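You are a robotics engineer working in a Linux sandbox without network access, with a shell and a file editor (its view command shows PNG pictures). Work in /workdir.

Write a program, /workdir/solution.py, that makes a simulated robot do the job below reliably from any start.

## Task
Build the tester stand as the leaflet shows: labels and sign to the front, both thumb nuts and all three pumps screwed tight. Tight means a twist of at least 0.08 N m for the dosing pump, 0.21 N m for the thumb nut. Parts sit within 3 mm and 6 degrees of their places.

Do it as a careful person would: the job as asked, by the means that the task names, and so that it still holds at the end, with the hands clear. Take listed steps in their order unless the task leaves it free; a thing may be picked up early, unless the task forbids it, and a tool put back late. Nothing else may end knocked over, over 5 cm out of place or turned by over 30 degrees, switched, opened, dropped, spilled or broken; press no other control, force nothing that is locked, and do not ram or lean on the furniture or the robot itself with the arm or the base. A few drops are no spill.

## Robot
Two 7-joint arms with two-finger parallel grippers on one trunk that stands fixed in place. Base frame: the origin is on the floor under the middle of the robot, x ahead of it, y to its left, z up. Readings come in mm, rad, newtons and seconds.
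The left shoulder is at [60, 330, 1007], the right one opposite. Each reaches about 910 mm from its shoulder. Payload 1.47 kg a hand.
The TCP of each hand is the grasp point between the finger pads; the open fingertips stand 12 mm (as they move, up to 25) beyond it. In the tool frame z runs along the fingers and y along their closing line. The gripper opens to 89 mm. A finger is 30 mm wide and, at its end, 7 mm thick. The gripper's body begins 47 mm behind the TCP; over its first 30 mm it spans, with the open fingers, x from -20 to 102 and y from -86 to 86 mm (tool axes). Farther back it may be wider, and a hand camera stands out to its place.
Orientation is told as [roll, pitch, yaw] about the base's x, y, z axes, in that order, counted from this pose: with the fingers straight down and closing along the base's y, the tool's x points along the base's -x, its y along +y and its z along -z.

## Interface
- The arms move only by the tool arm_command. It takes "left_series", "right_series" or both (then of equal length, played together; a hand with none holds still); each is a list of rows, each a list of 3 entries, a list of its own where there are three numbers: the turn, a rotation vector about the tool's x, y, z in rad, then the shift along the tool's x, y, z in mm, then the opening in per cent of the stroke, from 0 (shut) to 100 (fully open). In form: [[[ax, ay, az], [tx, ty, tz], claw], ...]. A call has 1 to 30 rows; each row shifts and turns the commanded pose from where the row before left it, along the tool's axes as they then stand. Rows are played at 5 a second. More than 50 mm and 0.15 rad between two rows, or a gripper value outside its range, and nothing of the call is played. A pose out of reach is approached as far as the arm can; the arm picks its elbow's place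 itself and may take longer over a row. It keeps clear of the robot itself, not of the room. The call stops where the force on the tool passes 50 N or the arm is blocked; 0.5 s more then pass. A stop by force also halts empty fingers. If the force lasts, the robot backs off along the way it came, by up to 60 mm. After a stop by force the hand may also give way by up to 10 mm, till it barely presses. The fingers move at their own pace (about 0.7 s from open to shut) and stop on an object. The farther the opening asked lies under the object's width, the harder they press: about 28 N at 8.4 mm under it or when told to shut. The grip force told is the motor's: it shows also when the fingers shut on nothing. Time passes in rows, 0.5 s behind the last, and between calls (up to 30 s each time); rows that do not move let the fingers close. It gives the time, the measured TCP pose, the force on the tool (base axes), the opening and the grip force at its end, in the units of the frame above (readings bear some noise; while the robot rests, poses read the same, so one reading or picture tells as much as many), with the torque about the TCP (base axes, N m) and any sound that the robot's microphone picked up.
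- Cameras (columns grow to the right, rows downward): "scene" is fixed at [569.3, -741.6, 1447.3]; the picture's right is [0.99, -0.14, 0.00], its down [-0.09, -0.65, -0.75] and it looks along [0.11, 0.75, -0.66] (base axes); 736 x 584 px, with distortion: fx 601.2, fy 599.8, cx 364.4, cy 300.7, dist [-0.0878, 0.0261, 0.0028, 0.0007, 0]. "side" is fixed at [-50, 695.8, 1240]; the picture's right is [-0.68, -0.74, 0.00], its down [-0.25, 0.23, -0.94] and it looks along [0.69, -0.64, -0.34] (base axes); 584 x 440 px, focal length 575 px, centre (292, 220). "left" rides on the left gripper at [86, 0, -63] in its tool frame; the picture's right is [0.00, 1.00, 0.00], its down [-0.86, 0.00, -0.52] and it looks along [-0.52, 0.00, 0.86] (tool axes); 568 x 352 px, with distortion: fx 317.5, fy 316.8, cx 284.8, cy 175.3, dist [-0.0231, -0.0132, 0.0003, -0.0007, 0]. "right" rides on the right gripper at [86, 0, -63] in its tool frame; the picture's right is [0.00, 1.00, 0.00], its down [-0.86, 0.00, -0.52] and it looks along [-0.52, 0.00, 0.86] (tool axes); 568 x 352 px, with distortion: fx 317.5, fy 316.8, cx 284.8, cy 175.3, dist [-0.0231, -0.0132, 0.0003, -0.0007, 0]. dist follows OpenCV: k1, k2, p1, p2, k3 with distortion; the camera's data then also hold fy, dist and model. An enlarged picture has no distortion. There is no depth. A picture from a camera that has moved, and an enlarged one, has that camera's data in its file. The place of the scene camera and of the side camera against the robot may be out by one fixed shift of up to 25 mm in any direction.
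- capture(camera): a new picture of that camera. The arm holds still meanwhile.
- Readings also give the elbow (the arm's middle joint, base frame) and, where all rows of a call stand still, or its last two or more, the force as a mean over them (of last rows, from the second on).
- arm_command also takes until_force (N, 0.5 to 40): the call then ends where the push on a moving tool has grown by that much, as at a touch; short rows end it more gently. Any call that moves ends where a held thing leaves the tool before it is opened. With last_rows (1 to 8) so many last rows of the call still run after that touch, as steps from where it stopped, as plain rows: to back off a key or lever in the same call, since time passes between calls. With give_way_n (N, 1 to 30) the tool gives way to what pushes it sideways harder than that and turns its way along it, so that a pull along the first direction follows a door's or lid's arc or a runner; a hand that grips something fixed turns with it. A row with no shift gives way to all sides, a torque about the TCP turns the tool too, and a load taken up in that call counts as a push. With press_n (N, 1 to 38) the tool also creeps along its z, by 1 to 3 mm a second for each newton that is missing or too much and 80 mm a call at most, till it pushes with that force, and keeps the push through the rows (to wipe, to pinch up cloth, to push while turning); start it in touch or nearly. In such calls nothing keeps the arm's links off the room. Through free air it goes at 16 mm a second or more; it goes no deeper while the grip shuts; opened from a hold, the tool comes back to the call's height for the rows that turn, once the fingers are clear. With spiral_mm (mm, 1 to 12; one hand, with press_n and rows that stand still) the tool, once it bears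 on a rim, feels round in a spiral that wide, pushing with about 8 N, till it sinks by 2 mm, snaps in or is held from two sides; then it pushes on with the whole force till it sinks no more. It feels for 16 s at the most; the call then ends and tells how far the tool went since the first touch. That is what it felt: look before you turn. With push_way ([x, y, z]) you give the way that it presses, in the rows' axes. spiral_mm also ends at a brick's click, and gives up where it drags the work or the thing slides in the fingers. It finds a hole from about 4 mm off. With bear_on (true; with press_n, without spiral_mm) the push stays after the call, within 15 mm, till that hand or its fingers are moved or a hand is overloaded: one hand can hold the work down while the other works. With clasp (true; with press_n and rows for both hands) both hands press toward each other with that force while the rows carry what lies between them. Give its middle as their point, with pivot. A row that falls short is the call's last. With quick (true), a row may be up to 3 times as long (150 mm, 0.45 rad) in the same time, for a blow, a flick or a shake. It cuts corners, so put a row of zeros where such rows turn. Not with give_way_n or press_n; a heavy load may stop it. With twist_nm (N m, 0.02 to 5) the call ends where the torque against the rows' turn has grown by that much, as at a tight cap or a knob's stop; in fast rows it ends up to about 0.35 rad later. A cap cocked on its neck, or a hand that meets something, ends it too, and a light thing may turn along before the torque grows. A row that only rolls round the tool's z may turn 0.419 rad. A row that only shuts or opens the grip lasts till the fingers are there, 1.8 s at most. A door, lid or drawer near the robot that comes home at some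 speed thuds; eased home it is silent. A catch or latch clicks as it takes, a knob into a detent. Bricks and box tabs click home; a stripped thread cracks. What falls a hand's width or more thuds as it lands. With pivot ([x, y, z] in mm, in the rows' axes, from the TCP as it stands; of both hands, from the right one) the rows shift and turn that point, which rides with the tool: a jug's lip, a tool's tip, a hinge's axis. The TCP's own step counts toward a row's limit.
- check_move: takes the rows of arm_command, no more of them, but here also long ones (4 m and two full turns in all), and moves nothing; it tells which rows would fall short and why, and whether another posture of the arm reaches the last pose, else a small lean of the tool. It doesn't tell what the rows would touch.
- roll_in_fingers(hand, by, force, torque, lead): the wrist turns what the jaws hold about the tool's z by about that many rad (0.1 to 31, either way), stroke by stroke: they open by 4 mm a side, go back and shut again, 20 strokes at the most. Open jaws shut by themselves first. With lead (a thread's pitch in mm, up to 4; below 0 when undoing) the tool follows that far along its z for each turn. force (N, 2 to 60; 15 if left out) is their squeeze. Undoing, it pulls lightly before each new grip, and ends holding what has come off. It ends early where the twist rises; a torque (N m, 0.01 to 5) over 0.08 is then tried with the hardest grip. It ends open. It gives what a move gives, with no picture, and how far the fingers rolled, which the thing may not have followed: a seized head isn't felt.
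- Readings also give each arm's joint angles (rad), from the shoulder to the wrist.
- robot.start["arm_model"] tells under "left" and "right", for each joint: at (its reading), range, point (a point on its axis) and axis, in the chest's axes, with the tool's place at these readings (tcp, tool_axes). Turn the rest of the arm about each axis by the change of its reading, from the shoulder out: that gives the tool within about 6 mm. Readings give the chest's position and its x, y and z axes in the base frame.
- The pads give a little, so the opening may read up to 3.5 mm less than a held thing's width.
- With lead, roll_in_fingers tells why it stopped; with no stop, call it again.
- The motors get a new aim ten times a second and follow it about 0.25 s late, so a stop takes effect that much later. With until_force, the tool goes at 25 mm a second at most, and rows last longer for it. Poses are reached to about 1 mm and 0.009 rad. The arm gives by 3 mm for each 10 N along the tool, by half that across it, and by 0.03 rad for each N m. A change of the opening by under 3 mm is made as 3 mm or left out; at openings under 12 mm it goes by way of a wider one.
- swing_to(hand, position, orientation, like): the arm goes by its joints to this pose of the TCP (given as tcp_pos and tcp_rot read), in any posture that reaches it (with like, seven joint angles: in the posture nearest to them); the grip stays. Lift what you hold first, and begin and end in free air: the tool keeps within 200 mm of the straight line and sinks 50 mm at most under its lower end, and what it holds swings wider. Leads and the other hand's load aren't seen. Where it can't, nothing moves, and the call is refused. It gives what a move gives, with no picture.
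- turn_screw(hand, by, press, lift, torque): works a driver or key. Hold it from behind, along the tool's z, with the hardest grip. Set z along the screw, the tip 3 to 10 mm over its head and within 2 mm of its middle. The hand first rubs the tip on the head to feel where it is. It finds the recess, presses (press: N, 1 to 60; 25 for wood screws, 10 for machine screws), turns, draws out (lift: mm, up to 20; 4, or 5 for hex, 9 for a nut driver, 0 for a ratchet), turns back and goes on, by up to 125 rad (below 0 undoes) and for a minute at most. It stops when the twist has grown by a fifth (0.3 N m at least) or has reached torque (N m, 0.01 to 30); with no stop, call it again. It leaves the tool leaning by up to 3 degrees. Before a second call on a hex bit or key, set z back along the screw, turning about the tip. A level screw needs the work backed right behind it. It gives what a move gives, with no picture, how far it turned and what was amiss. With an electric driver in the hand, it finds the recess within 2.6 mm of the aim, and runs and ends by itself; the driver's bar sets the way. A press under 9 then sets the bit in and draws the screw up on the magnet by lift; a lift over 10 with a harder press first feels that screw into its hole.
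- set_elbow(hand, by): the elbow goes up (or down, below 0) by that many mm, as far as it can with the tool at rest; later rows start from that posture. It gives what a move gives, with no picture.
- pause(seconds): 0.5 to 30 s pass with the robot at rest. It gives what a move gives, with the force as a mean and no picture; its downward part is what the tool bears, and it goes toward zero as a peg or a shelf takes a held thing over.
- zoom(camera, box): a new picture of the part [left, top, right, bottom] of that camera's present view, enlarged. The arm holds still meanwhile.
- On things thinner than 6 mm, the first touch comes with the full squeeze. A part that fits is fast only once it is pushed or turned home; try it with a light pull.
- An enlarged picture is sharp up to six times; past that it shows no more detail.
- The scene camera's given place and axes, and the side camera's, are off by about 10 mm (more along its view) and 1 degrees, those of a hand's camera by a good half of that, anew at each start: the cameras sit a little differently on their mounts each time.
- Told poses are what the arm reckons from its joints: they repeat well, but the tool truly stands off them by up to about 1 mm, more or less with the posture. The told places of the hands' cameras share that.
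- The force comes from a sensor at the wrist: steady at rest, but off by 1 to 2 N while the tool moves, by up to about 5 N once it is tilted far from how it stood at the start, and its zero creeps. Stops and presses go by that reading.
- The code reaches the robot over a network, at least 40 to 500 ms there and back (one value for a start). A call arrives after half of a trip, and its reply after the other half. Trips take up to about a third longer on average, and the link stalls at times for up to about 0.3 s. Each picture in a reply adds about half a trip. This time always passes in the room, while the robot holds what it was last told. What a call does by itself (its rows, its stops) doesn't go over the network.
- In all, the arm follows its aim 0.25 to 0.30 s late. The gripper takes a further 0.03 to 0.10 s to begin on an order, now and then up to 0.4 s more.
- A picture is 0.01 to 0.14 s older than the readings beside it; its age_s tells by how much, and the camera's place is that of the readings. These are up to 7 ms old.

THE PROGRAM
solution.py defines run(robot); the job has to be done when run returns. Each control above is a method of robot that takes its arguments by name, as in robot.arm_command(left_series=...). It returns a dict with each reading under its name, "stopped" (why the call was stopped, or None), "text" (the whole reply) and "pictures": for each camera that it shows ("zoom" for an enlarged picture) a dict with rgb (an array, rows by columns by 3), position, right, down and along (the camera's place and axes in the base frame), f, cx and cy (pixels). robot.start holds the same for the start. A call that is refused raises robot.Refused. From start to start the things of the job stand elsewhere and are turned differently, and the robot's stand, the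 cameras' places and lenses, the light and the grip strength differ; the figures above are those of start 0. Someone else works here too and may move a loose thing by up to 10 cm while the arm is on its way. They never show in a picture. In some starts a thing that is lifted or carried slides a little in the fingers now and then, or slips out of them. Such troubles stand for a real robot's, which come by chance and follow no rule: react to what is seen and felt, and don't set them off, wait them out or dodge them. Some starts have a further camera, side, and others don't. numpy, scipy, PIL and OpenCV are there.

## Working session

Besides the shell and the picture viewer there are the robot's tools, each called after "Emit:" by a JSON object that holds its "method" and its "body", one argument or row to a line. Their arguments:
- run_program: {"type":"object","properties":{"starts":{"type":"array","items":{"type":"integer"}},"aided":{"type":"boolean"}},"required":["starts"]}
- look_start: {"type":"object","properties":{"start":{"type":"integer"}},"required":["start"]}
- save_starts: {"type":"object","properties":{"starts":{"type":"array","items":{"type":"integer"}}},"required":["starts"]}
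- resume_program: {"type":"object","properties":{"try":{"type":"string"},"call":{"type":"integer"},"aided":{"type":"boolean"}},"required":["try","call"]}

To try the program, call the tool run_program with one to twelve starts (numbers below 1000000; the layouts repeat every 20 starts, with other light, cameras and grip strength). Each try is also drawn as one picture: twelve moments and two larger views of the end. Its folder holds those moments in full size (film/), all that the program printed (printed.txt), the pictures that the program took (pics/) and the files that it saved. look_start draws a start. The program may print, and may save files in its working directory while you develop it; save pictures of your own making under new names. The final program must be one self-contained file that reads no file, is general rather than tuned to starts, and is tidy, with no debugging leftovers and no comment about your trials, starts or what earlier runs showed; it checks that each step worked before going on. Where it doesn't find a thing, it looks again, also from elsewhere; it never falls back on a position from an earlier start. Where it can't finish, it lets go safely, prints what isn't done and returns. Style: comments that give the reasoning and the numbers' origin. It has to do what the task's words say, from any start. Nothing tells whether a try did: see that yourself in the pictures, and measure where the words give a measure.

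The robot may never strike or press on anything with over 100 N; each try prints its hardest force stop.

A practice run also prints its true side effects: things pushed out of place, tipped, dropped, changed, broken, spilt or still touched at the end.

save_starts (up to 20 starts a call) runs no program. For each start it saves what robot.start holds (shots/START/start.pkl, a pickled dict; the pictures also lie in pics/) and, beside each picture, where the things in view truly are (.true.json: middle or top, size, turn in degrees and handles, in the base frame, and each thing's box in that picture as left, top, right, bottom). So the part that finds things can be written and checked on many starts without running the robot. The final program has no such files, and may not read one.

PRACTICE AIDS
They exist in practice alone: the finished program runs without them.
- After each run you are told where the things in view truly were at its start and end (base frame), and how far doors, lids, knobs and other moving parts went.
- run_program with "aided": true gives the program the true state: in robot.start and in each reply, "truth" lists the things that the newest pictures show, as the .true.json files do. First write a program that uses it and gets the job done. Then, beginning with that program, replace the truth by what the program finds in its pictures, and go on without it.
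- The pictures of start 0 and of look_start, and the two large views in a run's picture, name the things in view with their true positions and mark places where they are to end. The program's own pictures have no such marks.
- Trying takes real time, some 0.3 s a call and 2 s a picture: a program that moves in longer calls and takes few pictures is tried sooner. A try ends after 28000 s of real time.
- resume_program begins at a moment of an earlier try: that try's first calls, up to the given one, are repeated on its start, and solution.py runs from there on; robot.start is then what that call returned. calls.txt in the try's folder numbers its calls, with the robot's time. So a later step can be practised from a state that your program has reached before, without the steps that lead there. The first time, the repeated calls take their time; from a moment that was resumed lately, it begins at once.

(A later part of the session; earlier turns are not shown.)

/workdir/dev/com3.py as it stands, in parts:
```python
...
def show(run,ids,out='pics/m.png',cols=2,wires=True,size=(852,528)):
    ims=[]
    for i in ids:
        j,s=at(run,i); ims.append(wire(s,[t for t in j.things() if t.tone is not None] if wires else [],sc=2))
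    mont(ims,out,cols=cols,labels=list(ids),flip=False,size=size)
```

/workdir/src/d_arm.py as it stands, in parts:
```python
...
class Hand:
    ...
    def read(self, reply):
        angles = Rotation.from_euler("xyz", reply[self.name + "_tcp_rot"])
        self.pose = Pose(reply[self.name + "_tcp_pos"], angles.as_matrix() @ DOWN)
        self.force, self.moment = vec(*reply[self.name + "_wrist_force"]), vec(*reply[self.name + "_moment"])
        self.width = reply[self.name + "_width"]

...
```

```bash
cd /workdir && sed -n '/STEP drip/,$p' runs/025_start0/trace.txt | cut -c1-170 | grep -v "plan.*None cpu" | sed 's/<<run_path>.Hand object at//' | head -230
```

```text
   # ==== STEP drip tray call 24
   # plan ('drip tray', (639.2, -280.9, 739.2; yaw 2.6, tilt 0.0)) ( 0x7f2d9d50da90>, (-17.0, 32.0, 32.5; yaw -90.0, tilt 0.0)) cpu 0.0 
25 t=68.9 arm_ r n=14  (620.7, -248.9, 841.7; yaw -87.6, tilt 0.1) F[-0.2  0.4 -0.2] M[-0.07 -0.01  0.02] w=88.8
26 t=0.0 capt r shot 10
   # refine ('drip tray', (640.1, -282.1, 739.2; yaw 2.7, tilt 0.0)) 0.57 cpu 0.0 
27 t=70.6 arm_ r n=1  (620.6, -248.9, 841.9; yaw -87.7, tilt 0.1) F[-0.1  0.5 -0.4] M[-0.08  0.    0.02] w=14.3
28 t=71.6 arm_ r n=2  (621.8, -251.1, 827.1; yaw -87.2, tilt 0.1) F[ 0.   0.1 -0.2] M[-0.03  0.01  0.02] w=14.3
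29 t=75.3 arm_ r n=15 {'until_force': 4.0} (622.1, -250.8, 770.8; yaw -87.2, tilt 0.1) F[ 0.2 -0.1 -0.1] M[0.01 0.05 0.03] w=14.3
30 t=76.3 arm_ r n=1  (622.1, -250.8, 770.8; yaw -87.2, tilt 0.1) F[ 0.2 -0.1 -0.1] M[0.01 0.05 0.04] w=2.7
31 t=77.6 arm_ r n=3  (621.4, -250.9, 786.1; yaw -87.2, tilt 0.1) F[-0.1  0.2 -0.6] M[-0.02  0.01  0.  ] w=2.7
32 t=81.7 arm_ r n=16  (641.5, 32.4, 809.6; yaw -90.3, tilt 0.1) F[-0.1 -0.1 -0.5] M[ 0.01 -0.02  0.02] w=2.7
33 t=0.0 capt r shot 11
   # align 0.96 cpu 0.1 (699.6, -0.4, 739.3; yaw -0.1, tilt 0.0)
   # refine ('drip tray', (-32.0, 16.7, 32.2; yaw -90.1, tilt 0.9)) 0.94 cpu 0.0 
   # sight ('drip tray', (-32.0, 16.7, 32.2; yaw -90.1, tilt 0.9)) 0.94 cpu 0.0 
34 t=83.2 arm_ r n=3  (642.0, 32.0, 795.0; yaw -90.3, tilt 0.8) F[-0.1  0.4 -0.6] M[-0.05  0.    0.02] w=2.7
35 t=84.3 arm_ r n=2  (642.3, 31.7, 793.5; yaw -89.8, tilt 1.2) F[-0.3  0.3 -0.9] M[-0.04 -0.02  0.02] w=2.7
36 t=85.3 arm_ r n=2  (642.1, 32.5, 794.7; yaw -90.3, tilt 0.7) F[-0.2  0.1 -0.5] M[-0.01  0.    0.02] w=2.7
37 t=86.4 arm_ r n=2  (642.2, 31.5, 794.6; yaw -90.3, tilt 0.7) F[-0.3  0.  -0.8] M[ 0.   -0.02  0.02] w=2.7
38 t=88.0 arm_ r n=5 {'until_force': 4.0} (641.6, 31.9, 786.0; yaw -90.1, tilt 1.3) F[-0.3 -0.3 -0.8] M[ 0.   -0.05  0.05] w=2.7 STOP stopped in row 5 (right hand): the f
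39 t=89.0 arm_ r n=2  (641.8, 32.0, 787.8; yaw -90.2, tilt 1.2) F[-0.2 -0.1 -0.6] M[ 0.02 -0.02  0.02] w=2.7
40 t=90.5 arm_ r n=4 {'until_force': 4.0} (642.2, 31.9, 785.6; yaw -90.1, tilt 1.0) F[-0.5 -0.5  0.2] M[ 0.08 -0.02  0.04] w=2.7 STOP stopped in row 4 (right hand): the f
   # insert ('drip tray', (-32.0, 16.7, 32.2; yaw -90.1, tilt 0.9)) ((-41.2, 0.0, 14.0; yaw -0.0, tilt 0.0), np.float64(0.4679240483912963)) cpu 0.4 
41 t=91.5 arm_ r n=1  (642.3, 31.9, 785.6; yaw -90.1, tilt 1.0) F[-0.3 -0.1 -0.3] M[ 0.01 -0.03  0.02] w=14.9
42 t=93.2 arm_ r n=5  (642.7, 32.1, 855.8; yaw -90.1, tilt 0.9) F[-0.1  0.   0.1] M[ 0.   -0.01  0.01] w=14.9
43 t=0.0 capt r shot 12
   # refine ('drip tray', (-42.2, 0.0, 9.6; yaw 0.0, tilt 0.0)) 0.95 cpu 0.0 
   # check drip tray 0.95 (-1.0, 0.0, -4.4; yaw 0.0, tilt 0.0)
   # ==== STEP orange bottle call 43
   # plan ('orange bottle', (567.9, 217.2, 739.2; yaw 8.7, tilt 0.0)) ( 0x7f2d9d50da90>, (-0.0, -6.5, 80.7; yaw -90.0, tilt 16.0)) cpu 0.1 
44 t=95.3 arm_ r n=6  (569.0, 210.3, 888.6; yaw -81.0, tilt 15.8) F[-0.2 -0.1 -0.2] M[ 0.   -0.01  0.  ] w=88.8
45 t=0.0 capt r shot 13
   # refine ('orange bottle', (567.7, 216.7, 739.2; yaw 8.7, tilt 0.0)) 0.99 cpu 0.0 
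46 t=96.7 arm_ r n=1  (568.7, 210.0, 889.6; yaw -81.2, tilt 15.8) F[ 0.  -0.2 -0.1] M[0.01 0.03 0.02] w=54.8
47 t=97.8 arm_ r n=2  (568.7, 210.7, 874.4; yaw -81.2, tilt 15.8) F[ 0.   0.  -0.3] M[-0.03  0.04  0.03] w=54.8
48 t=101.4 arm_ r n=15 {'until_force': 4.0} (568.7, 210.1, 820.1; yaw -81.6, tilt 16.3) F[-0.2  0.2 -0.2] M[-0.05 -0.01  0.02] w=54.8
49 t=102.5 arm_ r n=1  (568.8, 210.2, 820.5; yaw -81.6, tilt 16.3) F[-0.2  0.1  0.7] M[-0.08  0.06  0.01] w=42.4
50 t=103.9 arm_ r n=4  (568.9, 210.2, 849.6; yaw -81.1, tilt 15.9) F[ 0.1  0.3 -1.9] M[-0.06  0.04  0.02] w=42.4
51 t=107.9 arm_ r n=16  (708.6, -79.2, 876.1; yaw -90.1, tilt 16.1) F[-0.2  0.2 -1.8] M[-0.05  0.    0.  ] w=42.4
52 t=0.0 capt r shot 14
   # align 0.81 cpu 0.1 (699.8, -0.4, 739.6; yaw 0.0, tilt 0.0)
   # refine ('orange bottle', (-17.9, -0.1, 81.4; yaw -90.2, tilt 15.4)) 0.95 cpu 0.0 
   # sight ('orange bottle', (-17.9, -0.1, 81.4; yaw -90.2, tilt 15.4)) 0.95 cpu 0.0 
53 t=109.2 arm_ r n=2  (709.1, -77.5, 860.3; yaw -90.4, tilt 15.4) F[-0.1 -0.3 -2.4] M[0.01 0.   0.03] w=42.4
54 t=110.3 arm_ r n=2  (710.4, -76.2, 863.4; yaw -89.9, tilt 15.4) F[-0.2  0.1 -2. ] M[-0.04  0.    0.01] w=42.4
55 t=111.3 arm_ r n=2  (710.4, -76.3, 861.7; yaw -90.4, tilt 15.4) F[ 0.1  0.2 -1.9] M[-0.06  0.03  0.02] w=42.4
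56 t=113.6 arm_ r n=8 {'until_force': 4.0} (709.1, -77.0, 834.9; yaw -90.4, tilt 15.3) F[ 0.4 -0.5  0.9] M[-0.04  0.03  0.02] w=42.4
   # insert ('orange bottle', (-17.9, -0.1, 81.4; yaw -90.2, tilt 15.4)) ((10.0, -72.0, 14.0; yaw -0.0, tilt 0.0), np.float64(-1.8554152404262823)) cpu 0.2 
57 t=114.6 arm_ r n=1  (709.3, -77.0, 834.2; yaw -89.9, tilt 15.3) F[-0.1  0.1 -0.4] M[-0.03  0.01  0.03] w=54.3
58 t=116.3 arm_ r n=5  (709.5, -76.5, 904.0; yaw -89.9, tilt 15.3) F[ 0.  -0.2 -0.3] M[0.01 0.01 0.02] w=54.3
59 t=0.0 capt r shot 15
   # refine ('orange bottle', (9.5, -71.2, 14.1; yaw -0.1, tilt 0.0)) 0.95 cpu 0.0 
   # check orange bottle 0.95 (-0.5, 0.8, 0.1; yaw -0.1, tilt 0.0)
   # ==== STEP green bottle call 59
   # plan ('green bottle', (567.7, 407.3, 739.2; yaw -11.3, tilt 0.0)) ( 0x7f2d9d50da90>, (-6.5, 0.0, 80.7; yaw 180.0, tilt 16.0)) cpu 0.0 
   # plan ('green bottle', (567.7, 407.3, 739.2; yaw -11.3, tilt 0.0)) ( 0x7f2d9d4c6270>, (-6.5, 0.0, 80.7; yaw 180.0, tilt 16.0)) cpu 0.0 
   # plan ('green bottle', (567.7, 407.3, 739.2; yaw -11.3, tilt 0.0)) ( 0x7f2d9d4c6270>, (-6.5, 0.0, 80.7; yaw 180.0, tilt 16.0)) cpu 0.0 
60 t=120.2 arm_ r n=14  (479.4, -399.1, 1022.8; yaw 179.9, tilt 0.2) F[-0.2  0.4 -0.2] M[-0.06 -0.01  0.02] w=54.3
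61 t=121.9 arm_ l n=5  (561.5, 408.4, 890.3; yaw 168.8, tilt 15.8) F[-0.1 -0.2  0.2] M[0.03 0.01 0.03] w=88.8
62 t=0.0 capt l shot 16
   # refine ('green bottle', (566.2, 406.2, 739.2; yaw -12.4, tilt 0.0)) 0.76 cpu 0.0 
63 t=123.4 arm_ l n=1  (561.3, 408.4, 890.2; yaw 168.8, tilt 15.9) F[-0.2 -0.3  0.1] M[ 0.05 -0.01  0.03] w=54.8
64 t=124.4 arm_ l n=2  (559.8, 407.6, 874.3; yaw 167.6, tilt 16.0) F[ 0.  -0.4  0.2] M[0.05 0.01 0.04] w=54.8
65 t=128.1 arm_ l n=15 {'until_force': 4.0} (560.2, 407.4, 820.8; yaw 167.6, tilt 16.0) F[0.  0.1 0.1] M[-0.02  0.01  0.01] w=54.8
66 t=129.1 arm_ l n=1  (560.3, 407.5, 821.1; yaw 167.6, tilt 16.0) F[0.3 0.2 0.6] M[ 0.01 -0.01  0.02] w=42.4
67 t=130.6 arm_ l n=4  (558.9, 407.7, 849.4; yaw 167.6, tilt 15.9) F[ 0.  -0.1 -1.7] M[0.02 0.01 0.02] w=42.4
   # plan ('green bottle', (-16.0, 0.0, 79.4; yaw 180.0, tilt 16.0)) ( 0x7f2d9d4c6270>, (-6.5, 0.0, 80.7; yaw 180.0, tilt 16.0)) cpu 0.0 
68 t=136.0 arm_ l n=22  (538.1, -0.0, 845.5; yaw 179.9, tilt 16.5) F[ 0.   0.  -1.5] M[0.   0.03 0.02] w=42.4
69 t=0.0 capt l shot 17
   # refine ('green bottle', (-18.1, -0.1, 81.6; yaw 180.0, tilt 15.7)) 0.92 cpu 0.0 
   # sight ('green bottle', (-18.1, -0.1, 81.6; yaw 180.0, tilt 15.7)) 0.92 cpu 0.0 
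70 t=138.5 arm_ l n=8 {'until_force': 4.0} (540.4, -0.4, 821.3; yaw 179.9, tilt 15.4) F[ 0.2 -0.5 -0.3] M[ 0.05 -0.04  0.03] w=42.4
71 t=139.5 arm_ l n=1  (540.6, -0.3, 820.3; yaw 179.9, tilt 15.4) F[ 0.  -0.3  0.3] M[0.04 0.03 0.04] w=54.8
72 t=141.2 arm_ l n=5  (539.9, 0.0, 891.3; yaw 179.9, tilt 15.4) F[ 0.1 -0.2 -0.1] M[0.03 0.02 0.02] w=54.8
   # plan ('green bottle', (545.0, 0.0, 739.2; yaw -0.0, tilt 0.0)) ( 0x7f2d9d4c6270>, (-6.5, 0.0, 80.7; yaw 180.0, tilt 16.0)) cpu 0.0 
73 t=142.8 arm_ l n=2  (539.0, 0.0, 888.8; yaw 179.9, tilt 15.9) F[ 0.  -0.3 -0.1] M[0.05 0.02 0.03] w=88.8
74 t=0.0 capt l shot 18
   # refine ('green bottle', (545.9, -0.3, 739.2; yaw 0.1, tilt 0.0)) 0.83 cpu 0.0 
75 t=144.2 arm_ l n=1  (539.0, 0.0, 888.8; yaw 179.9, tilt 15.9) F[ 0.  -0.4 -0.1] M[0.05 0.01 0.03] w=54.8
76 t=145.3 arm_ l n=2  (539.4, -0.4, 875.6; yaw -179.7, tilt 16.0) F[-0.1 -0.4  0.2] M[0.06 0.01 0.04] w=54.8
77 t=148.9 arm_ l n=15 {'until_force': 4.0} (539.7, -0.4, 819.6; yaw 179.9, tilt 16.4) F[-0.1 -0.2 -0.1] M[ 0.02 -0.01  0.03] w=54.8
78 t=149.9 arm_ l n=1  (539.6, -0.6, 819.9; yaw 179.9, tilt 16.4) F[-0.1 -0.1  0.8] M[0.01 0.01 0.03] w=42.4
79 t=151.4 arm_ l n=4  (538.7, -0.6, 849.9; yaw -179.6, tilt 15.7) F[-0.2  0.  -1.7] M[ 0.01 -0.02  0.02] w=42.4
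80 t=154.3 arm_ l n=11  (703.0, 0.1, 876.2; yaw 179.9, tilt 16.0) F[-0.1 -0.2 -1.5] M[0.02 0.   0.03] w=42.4
81 t=0.0 capt l shot 19
   # align 0.86 cpu 0.1 (699.2, -0.1, 739.6; yaw 0.0, tilt 0.0)
   # refine ('green bottle', (-17.1, -0.1, 81.4; yaw 179.9, tilt 14.5)) 0.82 cpu 0.0 
   # sight ('green bottle', (-17.1, -0.1, 81.4; yaw 179.9, tilt 14.5)) 0.82 cpu 0.0 
82 t=155.7 arm_ l n=2  (706.0, -0.6, 861.2; yaw 179.9, tilt 14.6) F[-0.3 -0.1 -1.5] M[ 0.01 -0.02  0.02] w=42.4
83 t=156.7 arm_ l n=2  (705.0, -0.2, 862.4; yaw 179.9, tilt 14.7) F[-0.1 -0.2 -1.2] M[0.03 0.02 0.03] w=42.4
84 t=157.8 arm_ l n=2  (705.4, -0.0, 861.4; yaw 180.0, tilt 14.6) F[ 0.2 -0.2 -1.3] M[0.02 0.06 0.03] w=42.4
85 t=160.1 arm_ l n=8 {'until_force': 4.0} (705.0, -1.0, 834.8; yaw 179.9, tilt 14.3) F[-0.7  0.  -0.2] M[-0.01  0.1   0.04] w=42.4 STOP stopped in row 8 (left hand): the
86 t=161.2 arm_ l n=2  (705.2, -1.3, 836.3; yaw 179.9, tilt 14.3) F[ 0.2 -0.4 -1.3] M[0.05 0.06 0.03] w=42.4
87 t=162.4 arm_ l n=3 {'until_force': 4.0} (704.5, -0.8, 834.6; yaw 179.8, tilt 14.7) F[-1.7 -0.4 -0.3] M[0.02 0.11 0.02] w=42.4
   # insert ('green bottle', (-17.1, -0.1, 81.4; yaw 179.9, tilt 14.5)) ((10.0, 0.0, 14.0; yaw -0.0, tilt 0.0), np.float64(-1.9749052287602353)) cpu 0.2 
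88 t=163.5 arm_ l n=1  (705.3, -0.4, 834.4; yaw 179.8, tilt 14.7) F[ 0.1 -0.2  0.1] M[0.02 0.04 0.02] w=54.8
89 t=165.1 arm_ l n=5  (704.9, 0.6, 903.8; yaw 180.0, tilt 14.7) F[ 0.1  0.  -0.1] M[0.   0.01 0.02] w=54.8
90 t=0.0 capt l shot 20
   # refine ('green bottle', (8.4, -0.5, 13.1; yaw 0.1, tilt 0.0)) 0.78 cpu 0.0 
   # check green bottle 0.78 (-1.6, -0.5, -0.9; yaw 0.1, tilt 0.0)
   # ==== STEP yellow bottle call 90
   # plan ('yellow bottle', (585.9, 308.0, 739.2; yaw 20.9, tilt 0.0)) ( 0x7f2d9d4c6270>, (0.0, 6.5, 80.7; yaw 90.0, tilt 16.0)) cpu 0.0 
91 t=168.2 arm_ l n=11  (583.1, 313.4, 889.5; yaw 110.8, tilt 16.3) F[ 0.1  0.1 -0.3] M[-0.02  0.01  0.  ] w=88.8
92 t=0.0 capt l shot 21
   # refine ('yellow bottle', (584.9, 307.9, 739.2; yaw 20.1, tilt 0.0)) 0.99 cpu 0.0 
93 t=169.7 arm_ l n=1  (583.2, 313.0, 889.3; yaw 110.8, tilt 16.3) F[ 0.1  0.1 -0.4] M[-0.01  0.    0.  ] w=54.8
94 t=170.7 arm_ l n=2  (583.4, 314.3, 875.8; yaw 110.3, tilt 15.6) F[ 0.1  0.2 -0.4] M[-0.04  0.    0.  ] w=54.8
95 t=174.4 arm_ l n=15 {'until_force': 4.0} (583.0, 314.3, 819.5; yaw 109.8, tilt 16.3) F[ 0.2  0.1 -0.2] M[-0.01  0.01  0.  ] w=54.8
96 t=175.6 arm_ l n=1  (583.1, 314.4, 819.9; yaw 109.8, tilt 16.3) F[0.3 0.3 0.2] M[ 0.    0.   -0.01] w=42.4
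97 t=177.1 arm_ l n=4  (582.2, 313.9, 849.4; yaw 110.3, tilt 15.8) F[ 0.2  0.2 -2.1] M[-0.03  0.01  0.  ] w=42.4
98 t=180.9 arm_ l n=15  (708.7, 78.2, 876.1; yaw 90.1, tilt 16.0) F[-0.1  0.4 -2.4] M[-0.06 -0.02  0.  ] w=42.4
99 t=0.0 capt l shot 22
   # align 0.86 cpu 0.1 (699.7, 0.8, 739.6; yaw -0.1, tilt 0.0)
   # refine ('yellow bottle', (-17.0, 0.0, 80.9; yaw 90.1, tilt 15.4)) 0.99 cpu 0.0 
   # sight ('yellow bottle', (-17.0, 0.0, 80.9; yaw 90.1, tilt 15.4)) 0.99 cpu 0.0 
100 t=182.2 arm_ l n=2  (710.3, 78.2, 861.2; yaw 90.1, tilt 15.6) F[ 0.   0.1 -2. ] M[ 0.   -0.01  0.  ] w=42.4
101 t=184.8 arm_ l n=9 {'until_force': 4.0} (709.4, 77.7, 834.7; yaw 89.6, tilt 15.1) F[0.8 0.4 0.1] M[-0.05  0.02  0.  ] w=42.4
   # insert ('yellow bottle', (-17.0, 0.0, 80.9; yaw 90.1, tilt 15.4)) ((10.0, 72.0, 14.0; yaw -0.0, tilt 0.0), np.float64(-1.4776825276619547)) cpu 0.3 
102 t=185.8 arm_ l n=1  (709.2, 77.7, 833.4; yaw 89.6, tilt 15.1) F[ 0.   0.2 -0.3] M[-0.02 -0.01  0.  ] w=54.3
103 t=187.5 arm_ l n=5  (709.6, 78.2, 903.4; yaw 89.6, tilt 15.1) F[-0.3  0.3 -0.3] M[-0.05 -0.05  0.02] w=54.3
104 t=0.0 capt l shot 23
   # refine ('yellow bottle', (9.9, 71.3, 14.2; yaw -0.2, tilt 0.0)) 0.88 cpu 0.0 
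   # check yellow bottle 0.88 (-0.1, -0.7, 0.2; yaw -0.2, tilt 0.0)
   # ==== STEP locking plate call 104
   # plan ('locking plate', (685.2, 330.3, 755.2; yaw -0.2, tilt 0.0)) ( 0x7f2d9d4c6270>, (0.0, 7.8, 19.5; yaw 90.0, tilt 20.0)) cpu 0.0 
105 t=191.1 arm_ l n=13  (684.4, 337.9, 844.5; yaw 89.6, tilt 20.0) F[ 0.2  0.2 -0.4] M[-0.03  0.01 -0.02] w=88.8
106 t=0.0 capt l shot 24
   # refine ('locking plate', (684.5, 330.4, 755.2; yaw -0.2, tilt 0.0)) 1.0 cpu 0.0 
107 t=192.5 arm_ l n=1  (684.9, 338.1, 844.2; yaw 89.8, tilt 20.0) F[ 0.3  0.1 -0.6] M[-0.03  0.03 -0.02] w=59.9
108 t=193.6 arm_ l n=2  (683.8, 337.5, 829.6; yaw 89.7, tilt 20.1) F[ 0.1  0.6 -0.4] M[-0.08  0.   -0.01] w=59.9
109 t=197.2 arm_ l n=15 {'until_force': 4.0} (685.4, 338.1, 775.0; yaw 89.7, tilt 20.1) F[ 0.1  0.3 -0.3] M[-0.04  0.    0.  ] w=59.9
110 t=198.3 arm_ l n=1  (685.4, 338.4, 774.1; yaw 90.2, tilt 20.0) F[ 0.1  0.3 -0.2] M[-0.01  0.    0.  ] w=48.1
111 t=199.9 arm_ l n=5  (684.4, 338.6, 810.0; yaw 89.8, tilt 20.1) F[ 0.1  0.4 -2.1] M[-0.06  0.   -0.01] w=48.1
112 t=204.9 arm_ l n=20  (709.3, 8.4, 901.5; yaw 89.8, tilt 20.1) F[ 0.2  0.6 -1.8] M[-0.06  0.01  0.  ] w=48.1
113 t=0.0 capt l shot 25
   # align 0.96 cpu 0.1 (700.1, 0.4, 739.6; yaw -0.1, tilt 0.0)
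   # refine ('locking plate', (1.1, 0.0, 20.3; yaw 90.2, tilt 19.1)) 0.97 cpu 0.0 
   # sight ('locking plate', (1.1, 0.0, 20.3; yaw 90.2, tilt 19.1)) 0.97 cpu 0.0 
114 t=206.4 arm_ l n=3  (710.2, 7.8, 884.8; yaw 90.2, tilt 18.9) F[ 0.4  0.4 -2. ] M[-0.04  0.04 -0.02] w=48.1
115 t=209.1 arm_ l n=10 {'until_force': 4.0} (710.1, 7.2, 855.0; yaw 90.2, tilt 19.5) F[ 0.1  0.6 -0.3] M[-0.04  0.03 -0.01] w=48.1 STOP stopped in row 10 (left hand): th
116 t=210.2 arm_ l n=2  (710.0, 7.5, 856.3; yaw 90.2, tilt 19.5) F[ 0.2  0.3 -1.9] M[-0.03  0.02 -0.01] w=48.1
117 t=211.9 arm_ l n=4 {'until_force': 4.0} (710.2, 7.3, 854.9; yaw 90.1, tilt 19.5) F[0.1 0.1 0.1] M[-0.07  0.02  0.  ] w=48.1 STOP stopped in row 4 (left hand): the for
   # insert ('locking plate', (1.1, 0.0, 20.3; yaw 90.2, tilt 19.1)) ((10.0, 0.0, 96.0; yaw -0.0, tilt 0.0), np.float64(0.5073252145975857)) cpu 0.3 
118 t=213.0 arm_ l n=1  (710.1, 7.3, 854.8; yaw 90.1, tilt 19.5) F[ 0.3  0.5 -0.6] M[-0.07  0.03 -0.01] w=60.5
119 t=214.6 arm_ l n=5  (710.1, 7.8, 924.7; yaw 90.1, tilt 19.5) F[ 0.1  0.3 -0.6] M[-0.05  0.   -0.01] w=60.5
120 t=0.0 capt l shot 26
   # refine ('locking plate', (9.8, -1.0, 98.1; yaw 0.1, tilt 0.0)) 0.97 cpu 0.0 
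   # check locking plate 0.97 (-0.2, -1.0, 2.1; yaw 0.1, tilt 0.0)
   # ==== STEP thumb nut call 120
   # PRINT trouble: no hand can take the thumb nut where it is
121 t=245.6 arm_ l n=1  (710.1, 7.8, 924.9; yaw 90.1, tilt 19.5) F[ 0.4  0.2 -0.3] M[-0.03  0.04 -0.02] w=60.5
122 t=247.5 arm_ l n=6  (710.0, 7.5, 994.5; yaw 90.3, tilt 20.0) F[ 0.5  0.2 -0.4] M[-0.03  0.06 -0.02] w=60.5
   # PRINT trouble: no hand can take the thumb nut where it is
123 t=278.3 arm_ l n=1  (710.0, 7.5, 994.8; yaw 90.3, tilt 20.0) F[ 0.6  0.3 -0.3] M[-0.03  0.08 -0.03] w=60.5
124 t=280.2 arm_ l n=6  (708.3, 7.9, 1064.8; yaw 90.4, tilt 23.0) F[ 0.5  0.2 -0.4] M[-0.02  0.07 -0.03] w=60.5
   # plan ('thumb nut', (586.0, -296.7, 739.2; yaw 0.0, tilt 0.0)) ( 0x7f2d9d50da90>, (0.0, 0.0, 29.4; yaw 180.0, tilt 0.0)) cpu 0.0 
125 t=283.7 arm_ l n=14  (480.4, 401.1, 1021.4; yaw 179.8, tilt 0.0) F[ 0.5 -0.1 -0.1] M[0.03 0.07 0.01] w=60.5
126 t=285.8 arm_ r n=7  (585.8, -296.9, 837.7; yaw 180.0, tilt 0.2) F[-0.1 -0.2 -0.5] M[0.02 0.   0.03] w=88.8
127 t=0.0 capt r shot 27
   # refine ('thumb nut', (585.8, -296.7, 739.2; yaw -0.0, tilt 0.0)) 0.84 cpu 0.0 
128 t=287.2 arm_ r n=1  (585.9, -296.7, 838.0; yaw 180.0, tilt 0.2) F[-0.2 -0.3 -0.4] M[ 0.03 -0.01  0.03] w=38.3
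129 t=288.3 arm_ r n=2  (586.4, -296.6, 824.5; yaw 180.0, tilt 0.2) F[-0.1 -0.1 -0.2] M[0.02 0.   0.04] w=38.3
130 t=291.9 arm_ r n=15 {'until_force': 4.0} (586.4, -296.9, 768.5; yaw -179.9, tilt 0.2) F[ 0.1  0.1 -0.2] M[-0.03  0.03  0.03] w=38.3
131 t=293.1 arm_ r n=1  (586.4, -296.8, 768.6; yaw -179.9, tilt 0.2) F[-0.1  0.3 -0.1] M[-0.04  0.01  0.03] w=28.1
132 t=294.8 arm_ r n=5  (585.6, -296.8, 798.4; yaw -179.9, tilt 0.2) F[ 0.  -0.1 -1.1] M[0.02 0.   0.03] w=28.1
133 t=298.7 arm_ r n=16  (710.2, -125.0, 911.9; yaw 180.0, tilt 0.2) F[ 0.1  0.  -0.6] M[-0.01  0.04  0.03] w=28.1
134 t=0.0 capt r shot 28
   # align 0.71 cpu 0.1 (699.8, 0.2, 738.6; yaw -0.1, tilt 0.0)
   # refine ('thumb nut', (-1.3, -0.1, 29.1; yaw 180.0, tilt 1.5)) 0.85 cpu 0.0 
   # sight ('thumb nut', (-1.3, -0.1, 29.1; yaw 180.0, tilt 1.5)) 0.85 cpu 0.0 
135 t=300.3 arm_ r n=3  (709.7, -126.2, 893.4; yaw -179.9, tilt 1.2) F[-0.1  0.  -0.9] M[0.   0.01 0.03] w=28.1
136 t=301.3 arm_ r n=2  (710.5, -126.2, 893.3; yaw 179.5, tilt 1.6) F[ 0.  -0.1 -0.9] M[0.   0.01 0.03] w=28.1
137 t=302.4 arm_ r n=2  (710.1, -126.1, 894.5; yaw 180.0, tilt 1.8) F[ 0.  -0.3 -0.9] M[0.04 0.02 0.02] w=28.1
138 t=303.4 arm_ r n=2  (709.4, -126.1, 893.8; yaw 180.0, tilt 1.6) F[ 0.2 -0.2 -0.9] M[0.02 0.04 0.02] w=28.1
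139 t=305.3 arm_ r n=9 {'until_force': 4.0} (709.4, -125.8, 877.7; yaw 180.0, tilt 1.4) F[-0.3  0.2 -0.3] M[0.02 0.08 0.03] w=28.1 STOP stopped in row 6 (right hand): the
140 t=306.4 arm_ r n=2  (709.4, -125.8, 877.7; yaw 180.0, tilt 1.2) F[-2.4  0.1 -3.2] M[0.05 0.07 0.03] w=28.1
141 t=307.7 arm_ r n=8 {'until_force': 4.0} (709.4, -125.8, 877.7; yaw -179.9, tilt 1.3) F[-0.7  0.2 -1. ] M[0.05 0.1  0.03] w=28.1 STOP stopped in row 4 (right hand): th
   # insert ('thumb nut', (-1.3, -0.1, 29.1; yaw 180.0, tilt 1.5)) ((10.0, -126.0, 101.0; yaw -0.0, tilt 0.0), np.float64(9.01661336577672)) cpu 0.2 
   # arc ('thumb nut', (-1.3, -0.1, 29.1; yaw 180.0, tilt 1.5)) (np.float64(-165.0), np.float64(165.0)) cpu 0.1 
142 t=310.2 arm_ r n=9 {'press_n': 3.5, 'twist_nm': 0.2} (709.2, -125.8, 877.1; yaw 32.1, tilt 1.4) F[-4.3 -0.3  2.3] M[0.01 0.05 0.06] w=28.1
143 t=311.7 arm_ r n=1  (709.1, -125.8, 877.1; yaw 32.1, tilt 1.5) F[ 0.  -0.2 -0.1] M[0.02 0.01 0.03] w=38.1
   # stroke thumb nut (11.5, -125.3, 109.5; yaw -147.8, tilt 2.8) False
144 t=318.4 arm_ r n=30  (710.4, -126.1, 875.3; yaw -107.8, tilt 0.7) F[-0.1 -0.1  0. ] M[0.01 0.   0.03] w=38.1
145 t=321.8 arm_ r n=14  (710.0, -126.1, 875.8; yaw -13.0, tilt 0.1) F[-0.1  0.1 -0.4] M[-0.02  0.    0.02] w=38.1
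146 t=322.9 arm_ r n=2  (710.1, -126.0, 876.8; yaw -12.5, tilt 0.1) F[ 0.   0.2 -0.3] M[-0.04  0.03  0.03] w=38.1
147 t=323.9 arm_ r n=2  (709.0, -125.7, 877.9; yaw -13.0, tilt 0.1) F[ 0.1  0.2 -0.2] M[-0.04  0.02  0.02] w=38.1
148 t=324.9 arm_ r n=2  (709.7, -125.8, 876.8; yaw -13.0, tilt 0.1) F[0.  0.2 0.2] M[-0.03  0.01  0.02] w=38.1
149 t=326.0 arm_ r n=1  (709.9, -125.4, 877.3; yaw -13.0, tilt 0.3) F[0.1 0.3 0.5] M[ 0.05 -0.03  0.02] w=28.1
150 t=330.1 arm_ r n=17 {'press_n': 3.5, 'twist_nm': 0.2} (709.7, -126.0, 876.2; yaw 32.5, tilt 0.2) F[-1.   0.2  3.3] M[0.01 0.05 0.06] w=28.1
151 t=331.1 arm_ r n=1  (709.7, -125.8, 874.2; yaw 32.5, tilt 0.4) F[ 0.   0.1 -0.4] M[-0.02  0.02  0.03] w=38.1
   # stroke thumb nut (10.2, -126.6, 108.4; yaw -102.3, tilt 0.2) False
152 t=337.9 arm_ r n=30  (709.7, -126.2, 876.7; yaw -107.4, tilt 0.4) F[-0.2 -0.1 -0.2] M[ 0.01 -0.01  0.02] w=38.1
153 t=341.3 arm_ r n=14  (710.0, -126.1, 878.0; yaw -12.3, tilt 0.3) F[0. 0. 0.] M[0.   0.01 0.02] w=38.1
154 t=342.4 arm_ r n=2  (709.0, -125.4, 877.1; yaw -12.3, tilt 0.5) F[ 0.2 -0.1 -0.4] M[0.02 0.04 0.03] w=38.1
155 t=343.4 arm_ r n=2  (710.0, -125.8, 875.9; yaw -12.3, tilt 0.2) F[-0.3  0.2 -0.2] M[-0.03 -0.04  0.02] w=38.1
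156 t=344.4 arm_ r n=2  (709.6, -125.8, 877.3; yaw -12.6, tilt 0.2) F[-0.1  0.  -0.3] M[-0.01  0.    0.02] w=38.1
157 t=345.5 arm_ r n=1  (709.5, -125.7, 876.9; yaw -12.6, tilt 0.2) F[ 0.   0.2 -0.4] M[ 0.01 -0.01  0.02] w=28.1
158 t=349.5 arm_ r n=17 {'press_n': 3.5, 'twist_nm': 0.2} (709.8, -125.8, 875.5; yaw 32.1, tilt 0.2) F[-1.5 -0.3  3.4] M[0.   0.09 0.05] w=28.1
159 t=350.6 arm_ r n=1  (709.6, -125.9, 873.3; yaw 32.6, tilt 0.2) F[ 0.   0.  -0.3] M[0.01 0.01 0.03] w=38.1
   # stroke thumb nut (10.5, -126.1, 107.0; yaw -57.6, tilt 0.2) False
160 t=357.2 arm_ r n=30  (708.9, -125.9, 873.2; yaw -102.8, tilt 0.1) F[-0.1  0.  -0.3] M[0.02 0.02 0.03] w=38.1
161 t=360.5 arm_ r n=13  (709.9, -125.9, 872.9; yaw -12.9, tilt 0.1) F[-0.2 -0.2 -0.2] M[ 0.03 -0.02  0.02] w=38.1
162 t=361.5 arm_ r n=2  (709.2, -126.0, 874.9; yaw -13.0, tilt 0.1) F[ 0.  -0.2 -0.3] M[0.02 0.02 0.03] w=38.1
163 t=362.6 arm_ r n=1  (709.3, -125.6, 875.0; yaw -13.0, tilt 0.2) F[ 0.5  1.  -0.4] M[ 0.01 -0.01  0.03] w=28.1
164 t=366.7 arm_ r n=17 {'press_n': 3.5, 'twist_nm': 0.2} (709.3, -126.1, 873.7; yaw 32.3, tilt 0.1) F[-1.7  0.   4. ] M[0.   0.02 0.  ] w=28.1
165 t=368.2 arm_ r n=1  (709.3, -126.2, 873.6; yaw 32.1, tilt 0.2) F[-0.3 -0.2 -0.3] M[ 0.03 -0.02  0.02] w=39.2
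   # stroke thumb nut (10.1, -126.3, 105.7; yaw -12.3, tilt 0.1) False
166 t=374.8 arm_ r n=30  (709.0, -125.5, 870.9; yaw -107.0, tilt 0.3) F[ 0.1 -0.4 -0.1] M[0.05 0.04 0.03] w=39.2
167 t=378.3 arm_ r n=14  (709.4, -125.6, 870.8; yaw -11.8, tilt 0.1) F[ 0.1 -0.2 -0.2] M[0.03 0.03 0.02] w=39.2
168 t=379.3 arm_ r n=1  (709.4, -125.5, 870.7; yaw -11.8, tilt 0.1) F[ 0.   0.  -0.1] M[0.03 0.02 0.03] w=28.1
169 t=383.4 arm_ r n=17 {'press_n': 3.5, 'twist_nm': 0.2} (709.4, -126.0, 869.2; yaw 32.3, tilt 0.2) F[-1.7 -0.6  3.8] M[-0.04  0.08  0.06] w=28.1
170 t=384.8 arm_ r n=1  (709.3, -126.0, 869.2; yaw 32.1, tilt 0.1) F[ 0.   0.  -0.1] M[0.   0.01 0.03] w=38.9
   # stroke thumb nut (10.2, -126.2, 104.2; yaw 31.8, tilt 0.3) False
171 t=391.6 arm_ r n=30  (709.1, -126.0, 868.7; yaw -102.6, tilt 0.1) F[-0.1 -0.1 -0.6] M[ 0.02 -0.01  0.03] w=38.9
172 t=394.9 arm_ r n=13  (708.7, -126.0, 870.2; yaw -12.9, tilt 0.2) F[ 0.  -0.1 -0.3] M[0.01 0.01 0.02] w=38.9
173 t=395.9 arm_ r n=2  (709.7, -125.4, 872.1; yaw -13.0, tilt 0.2) F[ 0.1  0.1 -0.1] M[0.   0.02 0.03] w=38.9
174 t=397.4 arm_ r n=1  (709.7, -125.7, 872.2; yaw -13.0, tilt 0.1) F[-0.3 -0.3  0. ] M[-0.02  0.    0.03] w=28.1
175 t=401.4 arm_ r n=17 {'press_n': 3.5, 'twist_nm': 0.2} (709.3, -125.8, 870.8; yaw 31.9, tilt 0.1) F[-0.7 -0.1  3.3] M[-0.04  0.1   0.06] w=28.1
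176 t=402.4 arm_ r n=1  (709.7, -126.3, 868.5; yaw 32.1, tilt 0.2) F[-0.1  0.2  0.1] M[-0.03  0.    0.02] w=39.2
   # stroke thumb nut (9.7, -126.2, 102.8; yaw 76.7, tilt 0.2) False
177 t=409.1 arm_ r n=30  (710.4, -126.3, 872.0; yaw -103.0, tilt 0.3) F[ 0.2  0.1 -0.1] M[-0.01  0.04  0.03] w=39.2
178 t=412.4 arm_ r n=13  (710.0, -125.5, 872.6; yaw -13.3, tilt 0.2) F[ 0.1  0.2 -0.3] M[-0.01  0.03  0.02] w=39.2
179 t=413.4 arm_ r n=2  (709.9, -126.3, 871.9; yaw -13.3, tilt 0.2) F[ 0.1  0.  -0.3] M[0.01 0.04 0.03] w=39.2
180 t=414.4 arm_ r n=2  (709.1, -125.6, 870.3; yaw -13.4, tilt 0.2) F[ 0.   0.3 -0.3] M[-0.06  0.02  0.03] w=39.2
181 t=415.5 arm_ r n=2  (709.2, -125.7, 870.1; yaw -13.4, tilt 0.2) F[ 0.1  0.3 -0.3] M[-0.04  0.03  0.03] w=39.2
182 t=416.7 arm_ r n=1  (709.2, -125.4, 870.1; yaw -13.3, tilt 0.2) F[ 0.6  1.  -0.2] M[0.   0.02 0.02] w=28.1
183 t=420.8 arm_ r n=17 {'press_n': 3.5, 'twist_nm': 0.2} (708.9, -126.1, 868.1; yaw 32.0, tilt 0.1) F[-1.4  1.2  4.2] M[-0.04  0.09  0.05] w=28.1
184 t=422.2 arm_ r n=1  (708.9, -126.2, 868.0; yaw 31.8, tilt 0.0) F[-0.1  0.2 -0.4] M[-0.04  0.    0.02] w=38.9
   # stroke thumb nut (10.0, -126.2, 100.8; yaw 122.0, tilt 0.3) False
185 t=428.9 arm_ r n=30  (709.4, -126.2, 865.8; yaw -107.7, tilt 0.3) F[ 0.2  0.3 -0.1] M[-0.06  0.05  0.04] w=38.9
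```

```bash
cd /workdir && sed -n '/^186 /,$p' runs/025_start0/trace.txt | cut -c1-170 | grep -v "plan.*None cpu" | sed 's/<<run_path>.Hand object at//' | head -75; python3 -c "
exec(open('dev/com3.py').read())
show('025_start0',[10,25,28,29,32,35])
"
```

```text
186 t=432.4 arm_ r n=14  (709.9, -126.4, 865.8; yaw -12.5, tilt 0.3) F[ 0.   0.1 -0.1] M[-0.02  0.01  0.01] w=38.9
187 t=433.4 arm_ r n=1  (709.8, -125.7, 866.7; yaw -12.5, tilt 0.2) F[0.5 1.6 1.5] M[0.07 0.03 0.02] w=28.1
188 t=435.9 arm_ r n=17 {'press_n': 3.5, 'twist_nm': 0.2} (709.9, -125.8, 866.6; yaw -170.6, tilt 0.3) F[0.5 1.9 1.1] M[ 0.04  0.08 -0.3 ] w=25.9 STOP stopped in row 9 (r
189 t=437.0 arm_ r n=2  (709.7, -125.9, 866.6; yaw -171.6, tilt 0.3) F[-0.5  0.4  0.3] M[-0.06  0.04  0.31] w=25.7
190 t=438.0 arm_ r n=2  (709.6, -125.9, 866.6; yaw -173.7, tilt 0.2) F[-0.1  0.2  0.1] M[-0.06  0.07  0.48] w=25.9
191 t=439.1 arm_ r n=1  (709.6, -125.9, 866.6; yaw -174.7, tilt 0.3) F[ 0.2  0.2 -0.1] M[-0.04  0.05  0.02] w=38.9
   # stroke thumb nut (10.4, -125.8, 100.7; yaw -39.1, tilt 0.3) True
192 t=440.7 arm_ r n=5  (710.2, -126.2, 936.5; yaw -174.7, tilt 0.3) F[0.3 0.5 0.1] M[-0.08  0.06  0.02] w=39.2
   # ==== STEP thumb nut call 192
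   # plan ('thumb nut', (558.0, -235.0, 739.2; yaw 0.0, tilt 0.0)) ( 0x7f2d9d4c6270>, (0.0, 0.0, 29.4; yaw 180.0, tilt 0.0)) cpu 0.0 
   # plan ('thumb nut', (558.0, -235.0, 739.2; yaw 0.0, tilt 0.0)) ( 0x7f2d9d50da90>, (0.0, 0.0, 29.4; yaw 180.0, tilt 0.0)) cpu 0.0 
   # plan ('thumb nut', (558.0, -235.0, 739.2; yaw 0.0, tilt 0.0)) ( 0x7f2d9d50da90>, (0.0, 0.0, 29.4; yaw 180.0, tilt 0.0)) cpu 0.0 
193 t=442.8 arm_ r n=6  (557.9, -235.1, 839.1; yaw -179.8, tilt 0.3) F[ 0.2  0.2 -0.2] M[-0.03  0.05  0.02] w=88.3
194 t=0.0 capt r shot 29
   # refine ('thumb nut', (556.6, -234.3, 739.2; yaw 0.0, tilt 0.0)) 0.48 cpu 0.0 
   # PRINT trouble: the thumb nut is not where it was
195 t=443.9 arm_ r n=1  (557.9, -235.0, 839.0; yaw -179.8, tilt 0.3) F[ 0.3  0.2 -0.2] M[-0.03  0.06  0.01] w=88.3
196 t=445.7 arm_ r n=6  (558.1, -234.4, 909.3; yaw -179.8, tilt 0.3) F[0.2 0.2 0. ] M[-0.05  0.05  0.02] w=88.3
197 t=451.4 arm_ r n=25  (428.7, -235.1, 986.6; yaw -0.0, tilt 3.6) F[ 0.2  0.3 -0.2] M[-0.06  0.04  0.01] w=88.3
198 t=0.0 capt r shot 30
199 t=455.3 arm_ r n=15  (567.2, -165.0, 977.8; yaw -100.1, tilt 6.1) F[0.6 0.1 0. ] M[-0.03  0.1   0.03] w=88.3
200 t=0.0 capt r shot 31
   # refine ('thumb nut', (558.1, -234.7, 739.2; yaw 0.0, tilt 0.0)) 0.86 cpu 0.0 
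   # find ('thumb nut', (558.1, -234.7, 739.2; yaw 0.0, tilt 0.0)) True cpu 0.1 
   # plan ('thumb nut', (558.1, -234.7, 739.2; yaw 0.0, tilt 0.0)) ( 0x7f2d9d4c6270>, (0.0, 0.0, 29.4; yaw 180.0, tilt 0.0)) cpu 0.0 
   # plan ('thumb nut', (558.1, -234.7, 739.2; yaw 0.0, tilt 0.0)) ( 0x7f2d9d50da90>, (0.0, 0.0, 29.4; yaw 180.0, tilt 0.0)) cpu 0.0 
   # plan ('thumb nut', (558.1, -234.7, 739.2; yaw 0.0, tilt 0.0)) ( 0x7f2d9d50da90>, (0.0, 0.0, 29.4; yaw 180.0, tilt 0.0)) cpu 0.0 
201 t=458.8 arm_ r n=12  (558.2, -234.9, 838.7; yaw 179.9, tilt 0.1) F[ 0.3  0.1 -0.2] M[-0.03  0.05  0.02] w=88.3
202 t=0.0 capt r shot 32
   # refine ('thumb nut', (556.8, -234.5, 739.2; yaw 0.0, tilt 0.0)) 0.48 cpu 0.0 
   # PRINT trouble: the thumb nut is not where it was
203 t=459.9 arm_ r n=1  (558.2, -234.7, 839.0; yaw -180.0, tilt 0.2) F[0.3 0.1 0. ] M[-0.02  0.06  0.02] w=88.3
204 t=461.7 arm_ r n=6  (558.2, -234.7, 908.7; yaw -180.0, tilt 0.2) F[0.2 0.2 0.3] M[-0.04  0.03  0.03] w=88.3
205 t=467.6 arm_ r n=26  (428.1, -235.8, 986.7; yaw -0.1, tilt 4.0) F[0.1 0.1 0.1] M[-0.04  0.03  0.02] w=88.3
206 t=0.0 capt r shot 33
207 t=471.5 arm_ r n=15  (567.6, -164.0, 978.2; yaw -99.7, tilt 6.2) F[0.2 0.3 0.1] M[-0.08  0.05  0.02] w=88.3
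208 t=0.0 capt r shot 34
   # refine ('thumb nut', (558.2, -234.9, 739.2; yaw 0.0, tilt 0.0)) 0.75 cpu 0.0 
   # find ('thumb nut', (558.2, -234.9, 739.2; yaw 0.0, tilt 0.0)) True cpu 0.1 
   # plan ('thumb nut', (558.2, -234.9, 739.2; yaw 0.0, tilt 0.0)) ( 0x7f2d9d4c6270>, (0.0, 0.0, 29.4; yaw 180.0, tilt 0.0)) cpu 0.0 
   # plan ('thumb nut', (558.2, -234.9, 739.2; yaw 0.0, tilt 0.0)) ( 0x7f2d9d50da90>, (0.0, 0.0, 29.4; yaw 180.0, tilt 0.0)) cpu 0.0 
   # plan ('thumb nut', (558.2, -234.9, 739.2; yaw 0.0, tilt 0.0)) ( 0x7f2d9d50da90>, (0.0, 0.0, 29.4; yaw 180.0, tilt 0.0)) cpu 0.0 
209 t=475.0 arm_ r n=12  (558.8, -236.1, 838.9; yaw 179.9, tilt 0.2) F[-0.1  0.3  0. ] M[-0.06  0.    0.03] w=88.3
210 t=0.0 capt r shot 35
   # refine ('thumb nut', (556.7, -233.8, 739.2; yaw 0.0, tilt 0.0)) 0.6 cpu 0.0 
211 t=476.4 arm_ r n=1  (558.8, -236.0, 839.1; yaw -180.0, tilt 0.2) F[ 0.   0.3 -0.1] M[-0.06  0.01  0.02] w=38.3
212 t=477.5 arm_ r n=2  (556.5, -233.1, 823.2; yaw -180.0, tilt 0.2) F[-0.1  0.2  0. ] M[-0.04  0.    0.03] w=38.3
213 t=481.1 arm_ r n=15 {'until_force': 4.0} (556.6, -233.7, 768.7; yaw 179.7, tilt 0.1) F[-0.1  0.3 -0.1] M[-0.05 -0.02  0.03] w=38.3
214 t=482.2 arm_ r n=1  (556.5, -233.8, 768.8; yaw 179.7, tilt 0.1) F[-0.2  0.   0.2] M[-0.05  0.    0.03] w=25.9
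215 t=483.6 arm_ r n=4  (556.6, -233.1, 798.5; yaw -179.8, tilt 0.2) F[ 0.1  0.2 -0.5] M[-0.04  0.04  0.01] w=25.9
   # plan ('thumb nut', (0.0, 0.0, 29.4; yaw 180.0, tilt 0.0)) ( 0x7f2d9d4c6270>, (0.0, 0.0, 29.4; yaw 180.0, tilt 0.0)) cpu 0.0 
216 t=486.3 arm_ r n=9  (545.8, -0.4, 794.1; yaw -179.9, tilt 0.2) F[ 0.   0.2 -0.3] M[-0.04  0.02  0.03] w=25.9
217 t=0.0 capt r shot 36
   # refine ('thumb nut', (0.7, -0.1, 29.5; yaw -180.0, tilt 0.6)) 0.98 cpu 0.0 
   # sight ('thumb nut', (0.7, -0.1, 29.5; yaw -180.0, tilt 0.6)) 0.98 cpu 0.0 
218 t=489.0 arm_ r n=9 {'until_force': 4.0} (545.1, -0.1, 768.9; yaw 179.8, tilt 0.7) F[-0.3  0.1  0.5] M[-0.06 -0.01  0.03] w=25.9 STOP stopped in row 9 (right hand): th
219 t=490.1 arm_ r n=2  (545.1, -0.3, 770.7; yaw 179.8, tilt 0.6) F[-0.1  0.1 -0.6] M[-0.01 -0.01  0.03] w=25.9
220 t=491.5 arm_ r n=4 {'until_force': 4.0} (545.5, 0.1, 769.1; yaw 179.8, tilt 0.6) F[ 0.3  0.3 -0.2] M[-0.04  0.01  0.03] w=25.9 STOP stopped in row 4 (right hand): the
221 t=492.6 arm_ r n=1  (545.5, 0.1, 769.0; yaw 179.8, tilt 0.6) F[0.  0.1 0.1] M[-0.01  0.02  0.02] w=38.3
222 t=494.2 arm_ r n=5  (545.2, 0.1, 838.9; yaw 179.8, tilt 0.6) F[0.  0.3 0.1] M[-0.05  0.    0.02] w=38.3
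   # Traceback (most recent call last):
  File "solution.py", line 1523, in run
    _run(_Spy(robot))
    ~~~~^^^^^^^^^^^^^
  File "solution.py", line 1459, in run
    job.persist(part, step, where)
    ~~~~~~~~~~~^^^^^^^^^^^^^^^^^^^
  File "solution.py", line 1513, in _persist2
    note('==== STEP', part.name, 'call', _N[0]); _CK.append((_N[0], _state(self))); return _persist(self, part, *a)
                                                                                           ~~~~~~~~^^^^^^^^^^^^^^^^
  File "solution.py", line 1340, in persist
    return step(part, *arguments)
  File "solution.py", line 1425, in fit_nut
    self.fetch(nut, [self.base.pose @ seat for seat in seats])
    ~~~~~~~~~~^^^^^^^^^^^^^^^^^^^^^^^^^^^^^^^^^^^^^^^^^^^^^^^^
```

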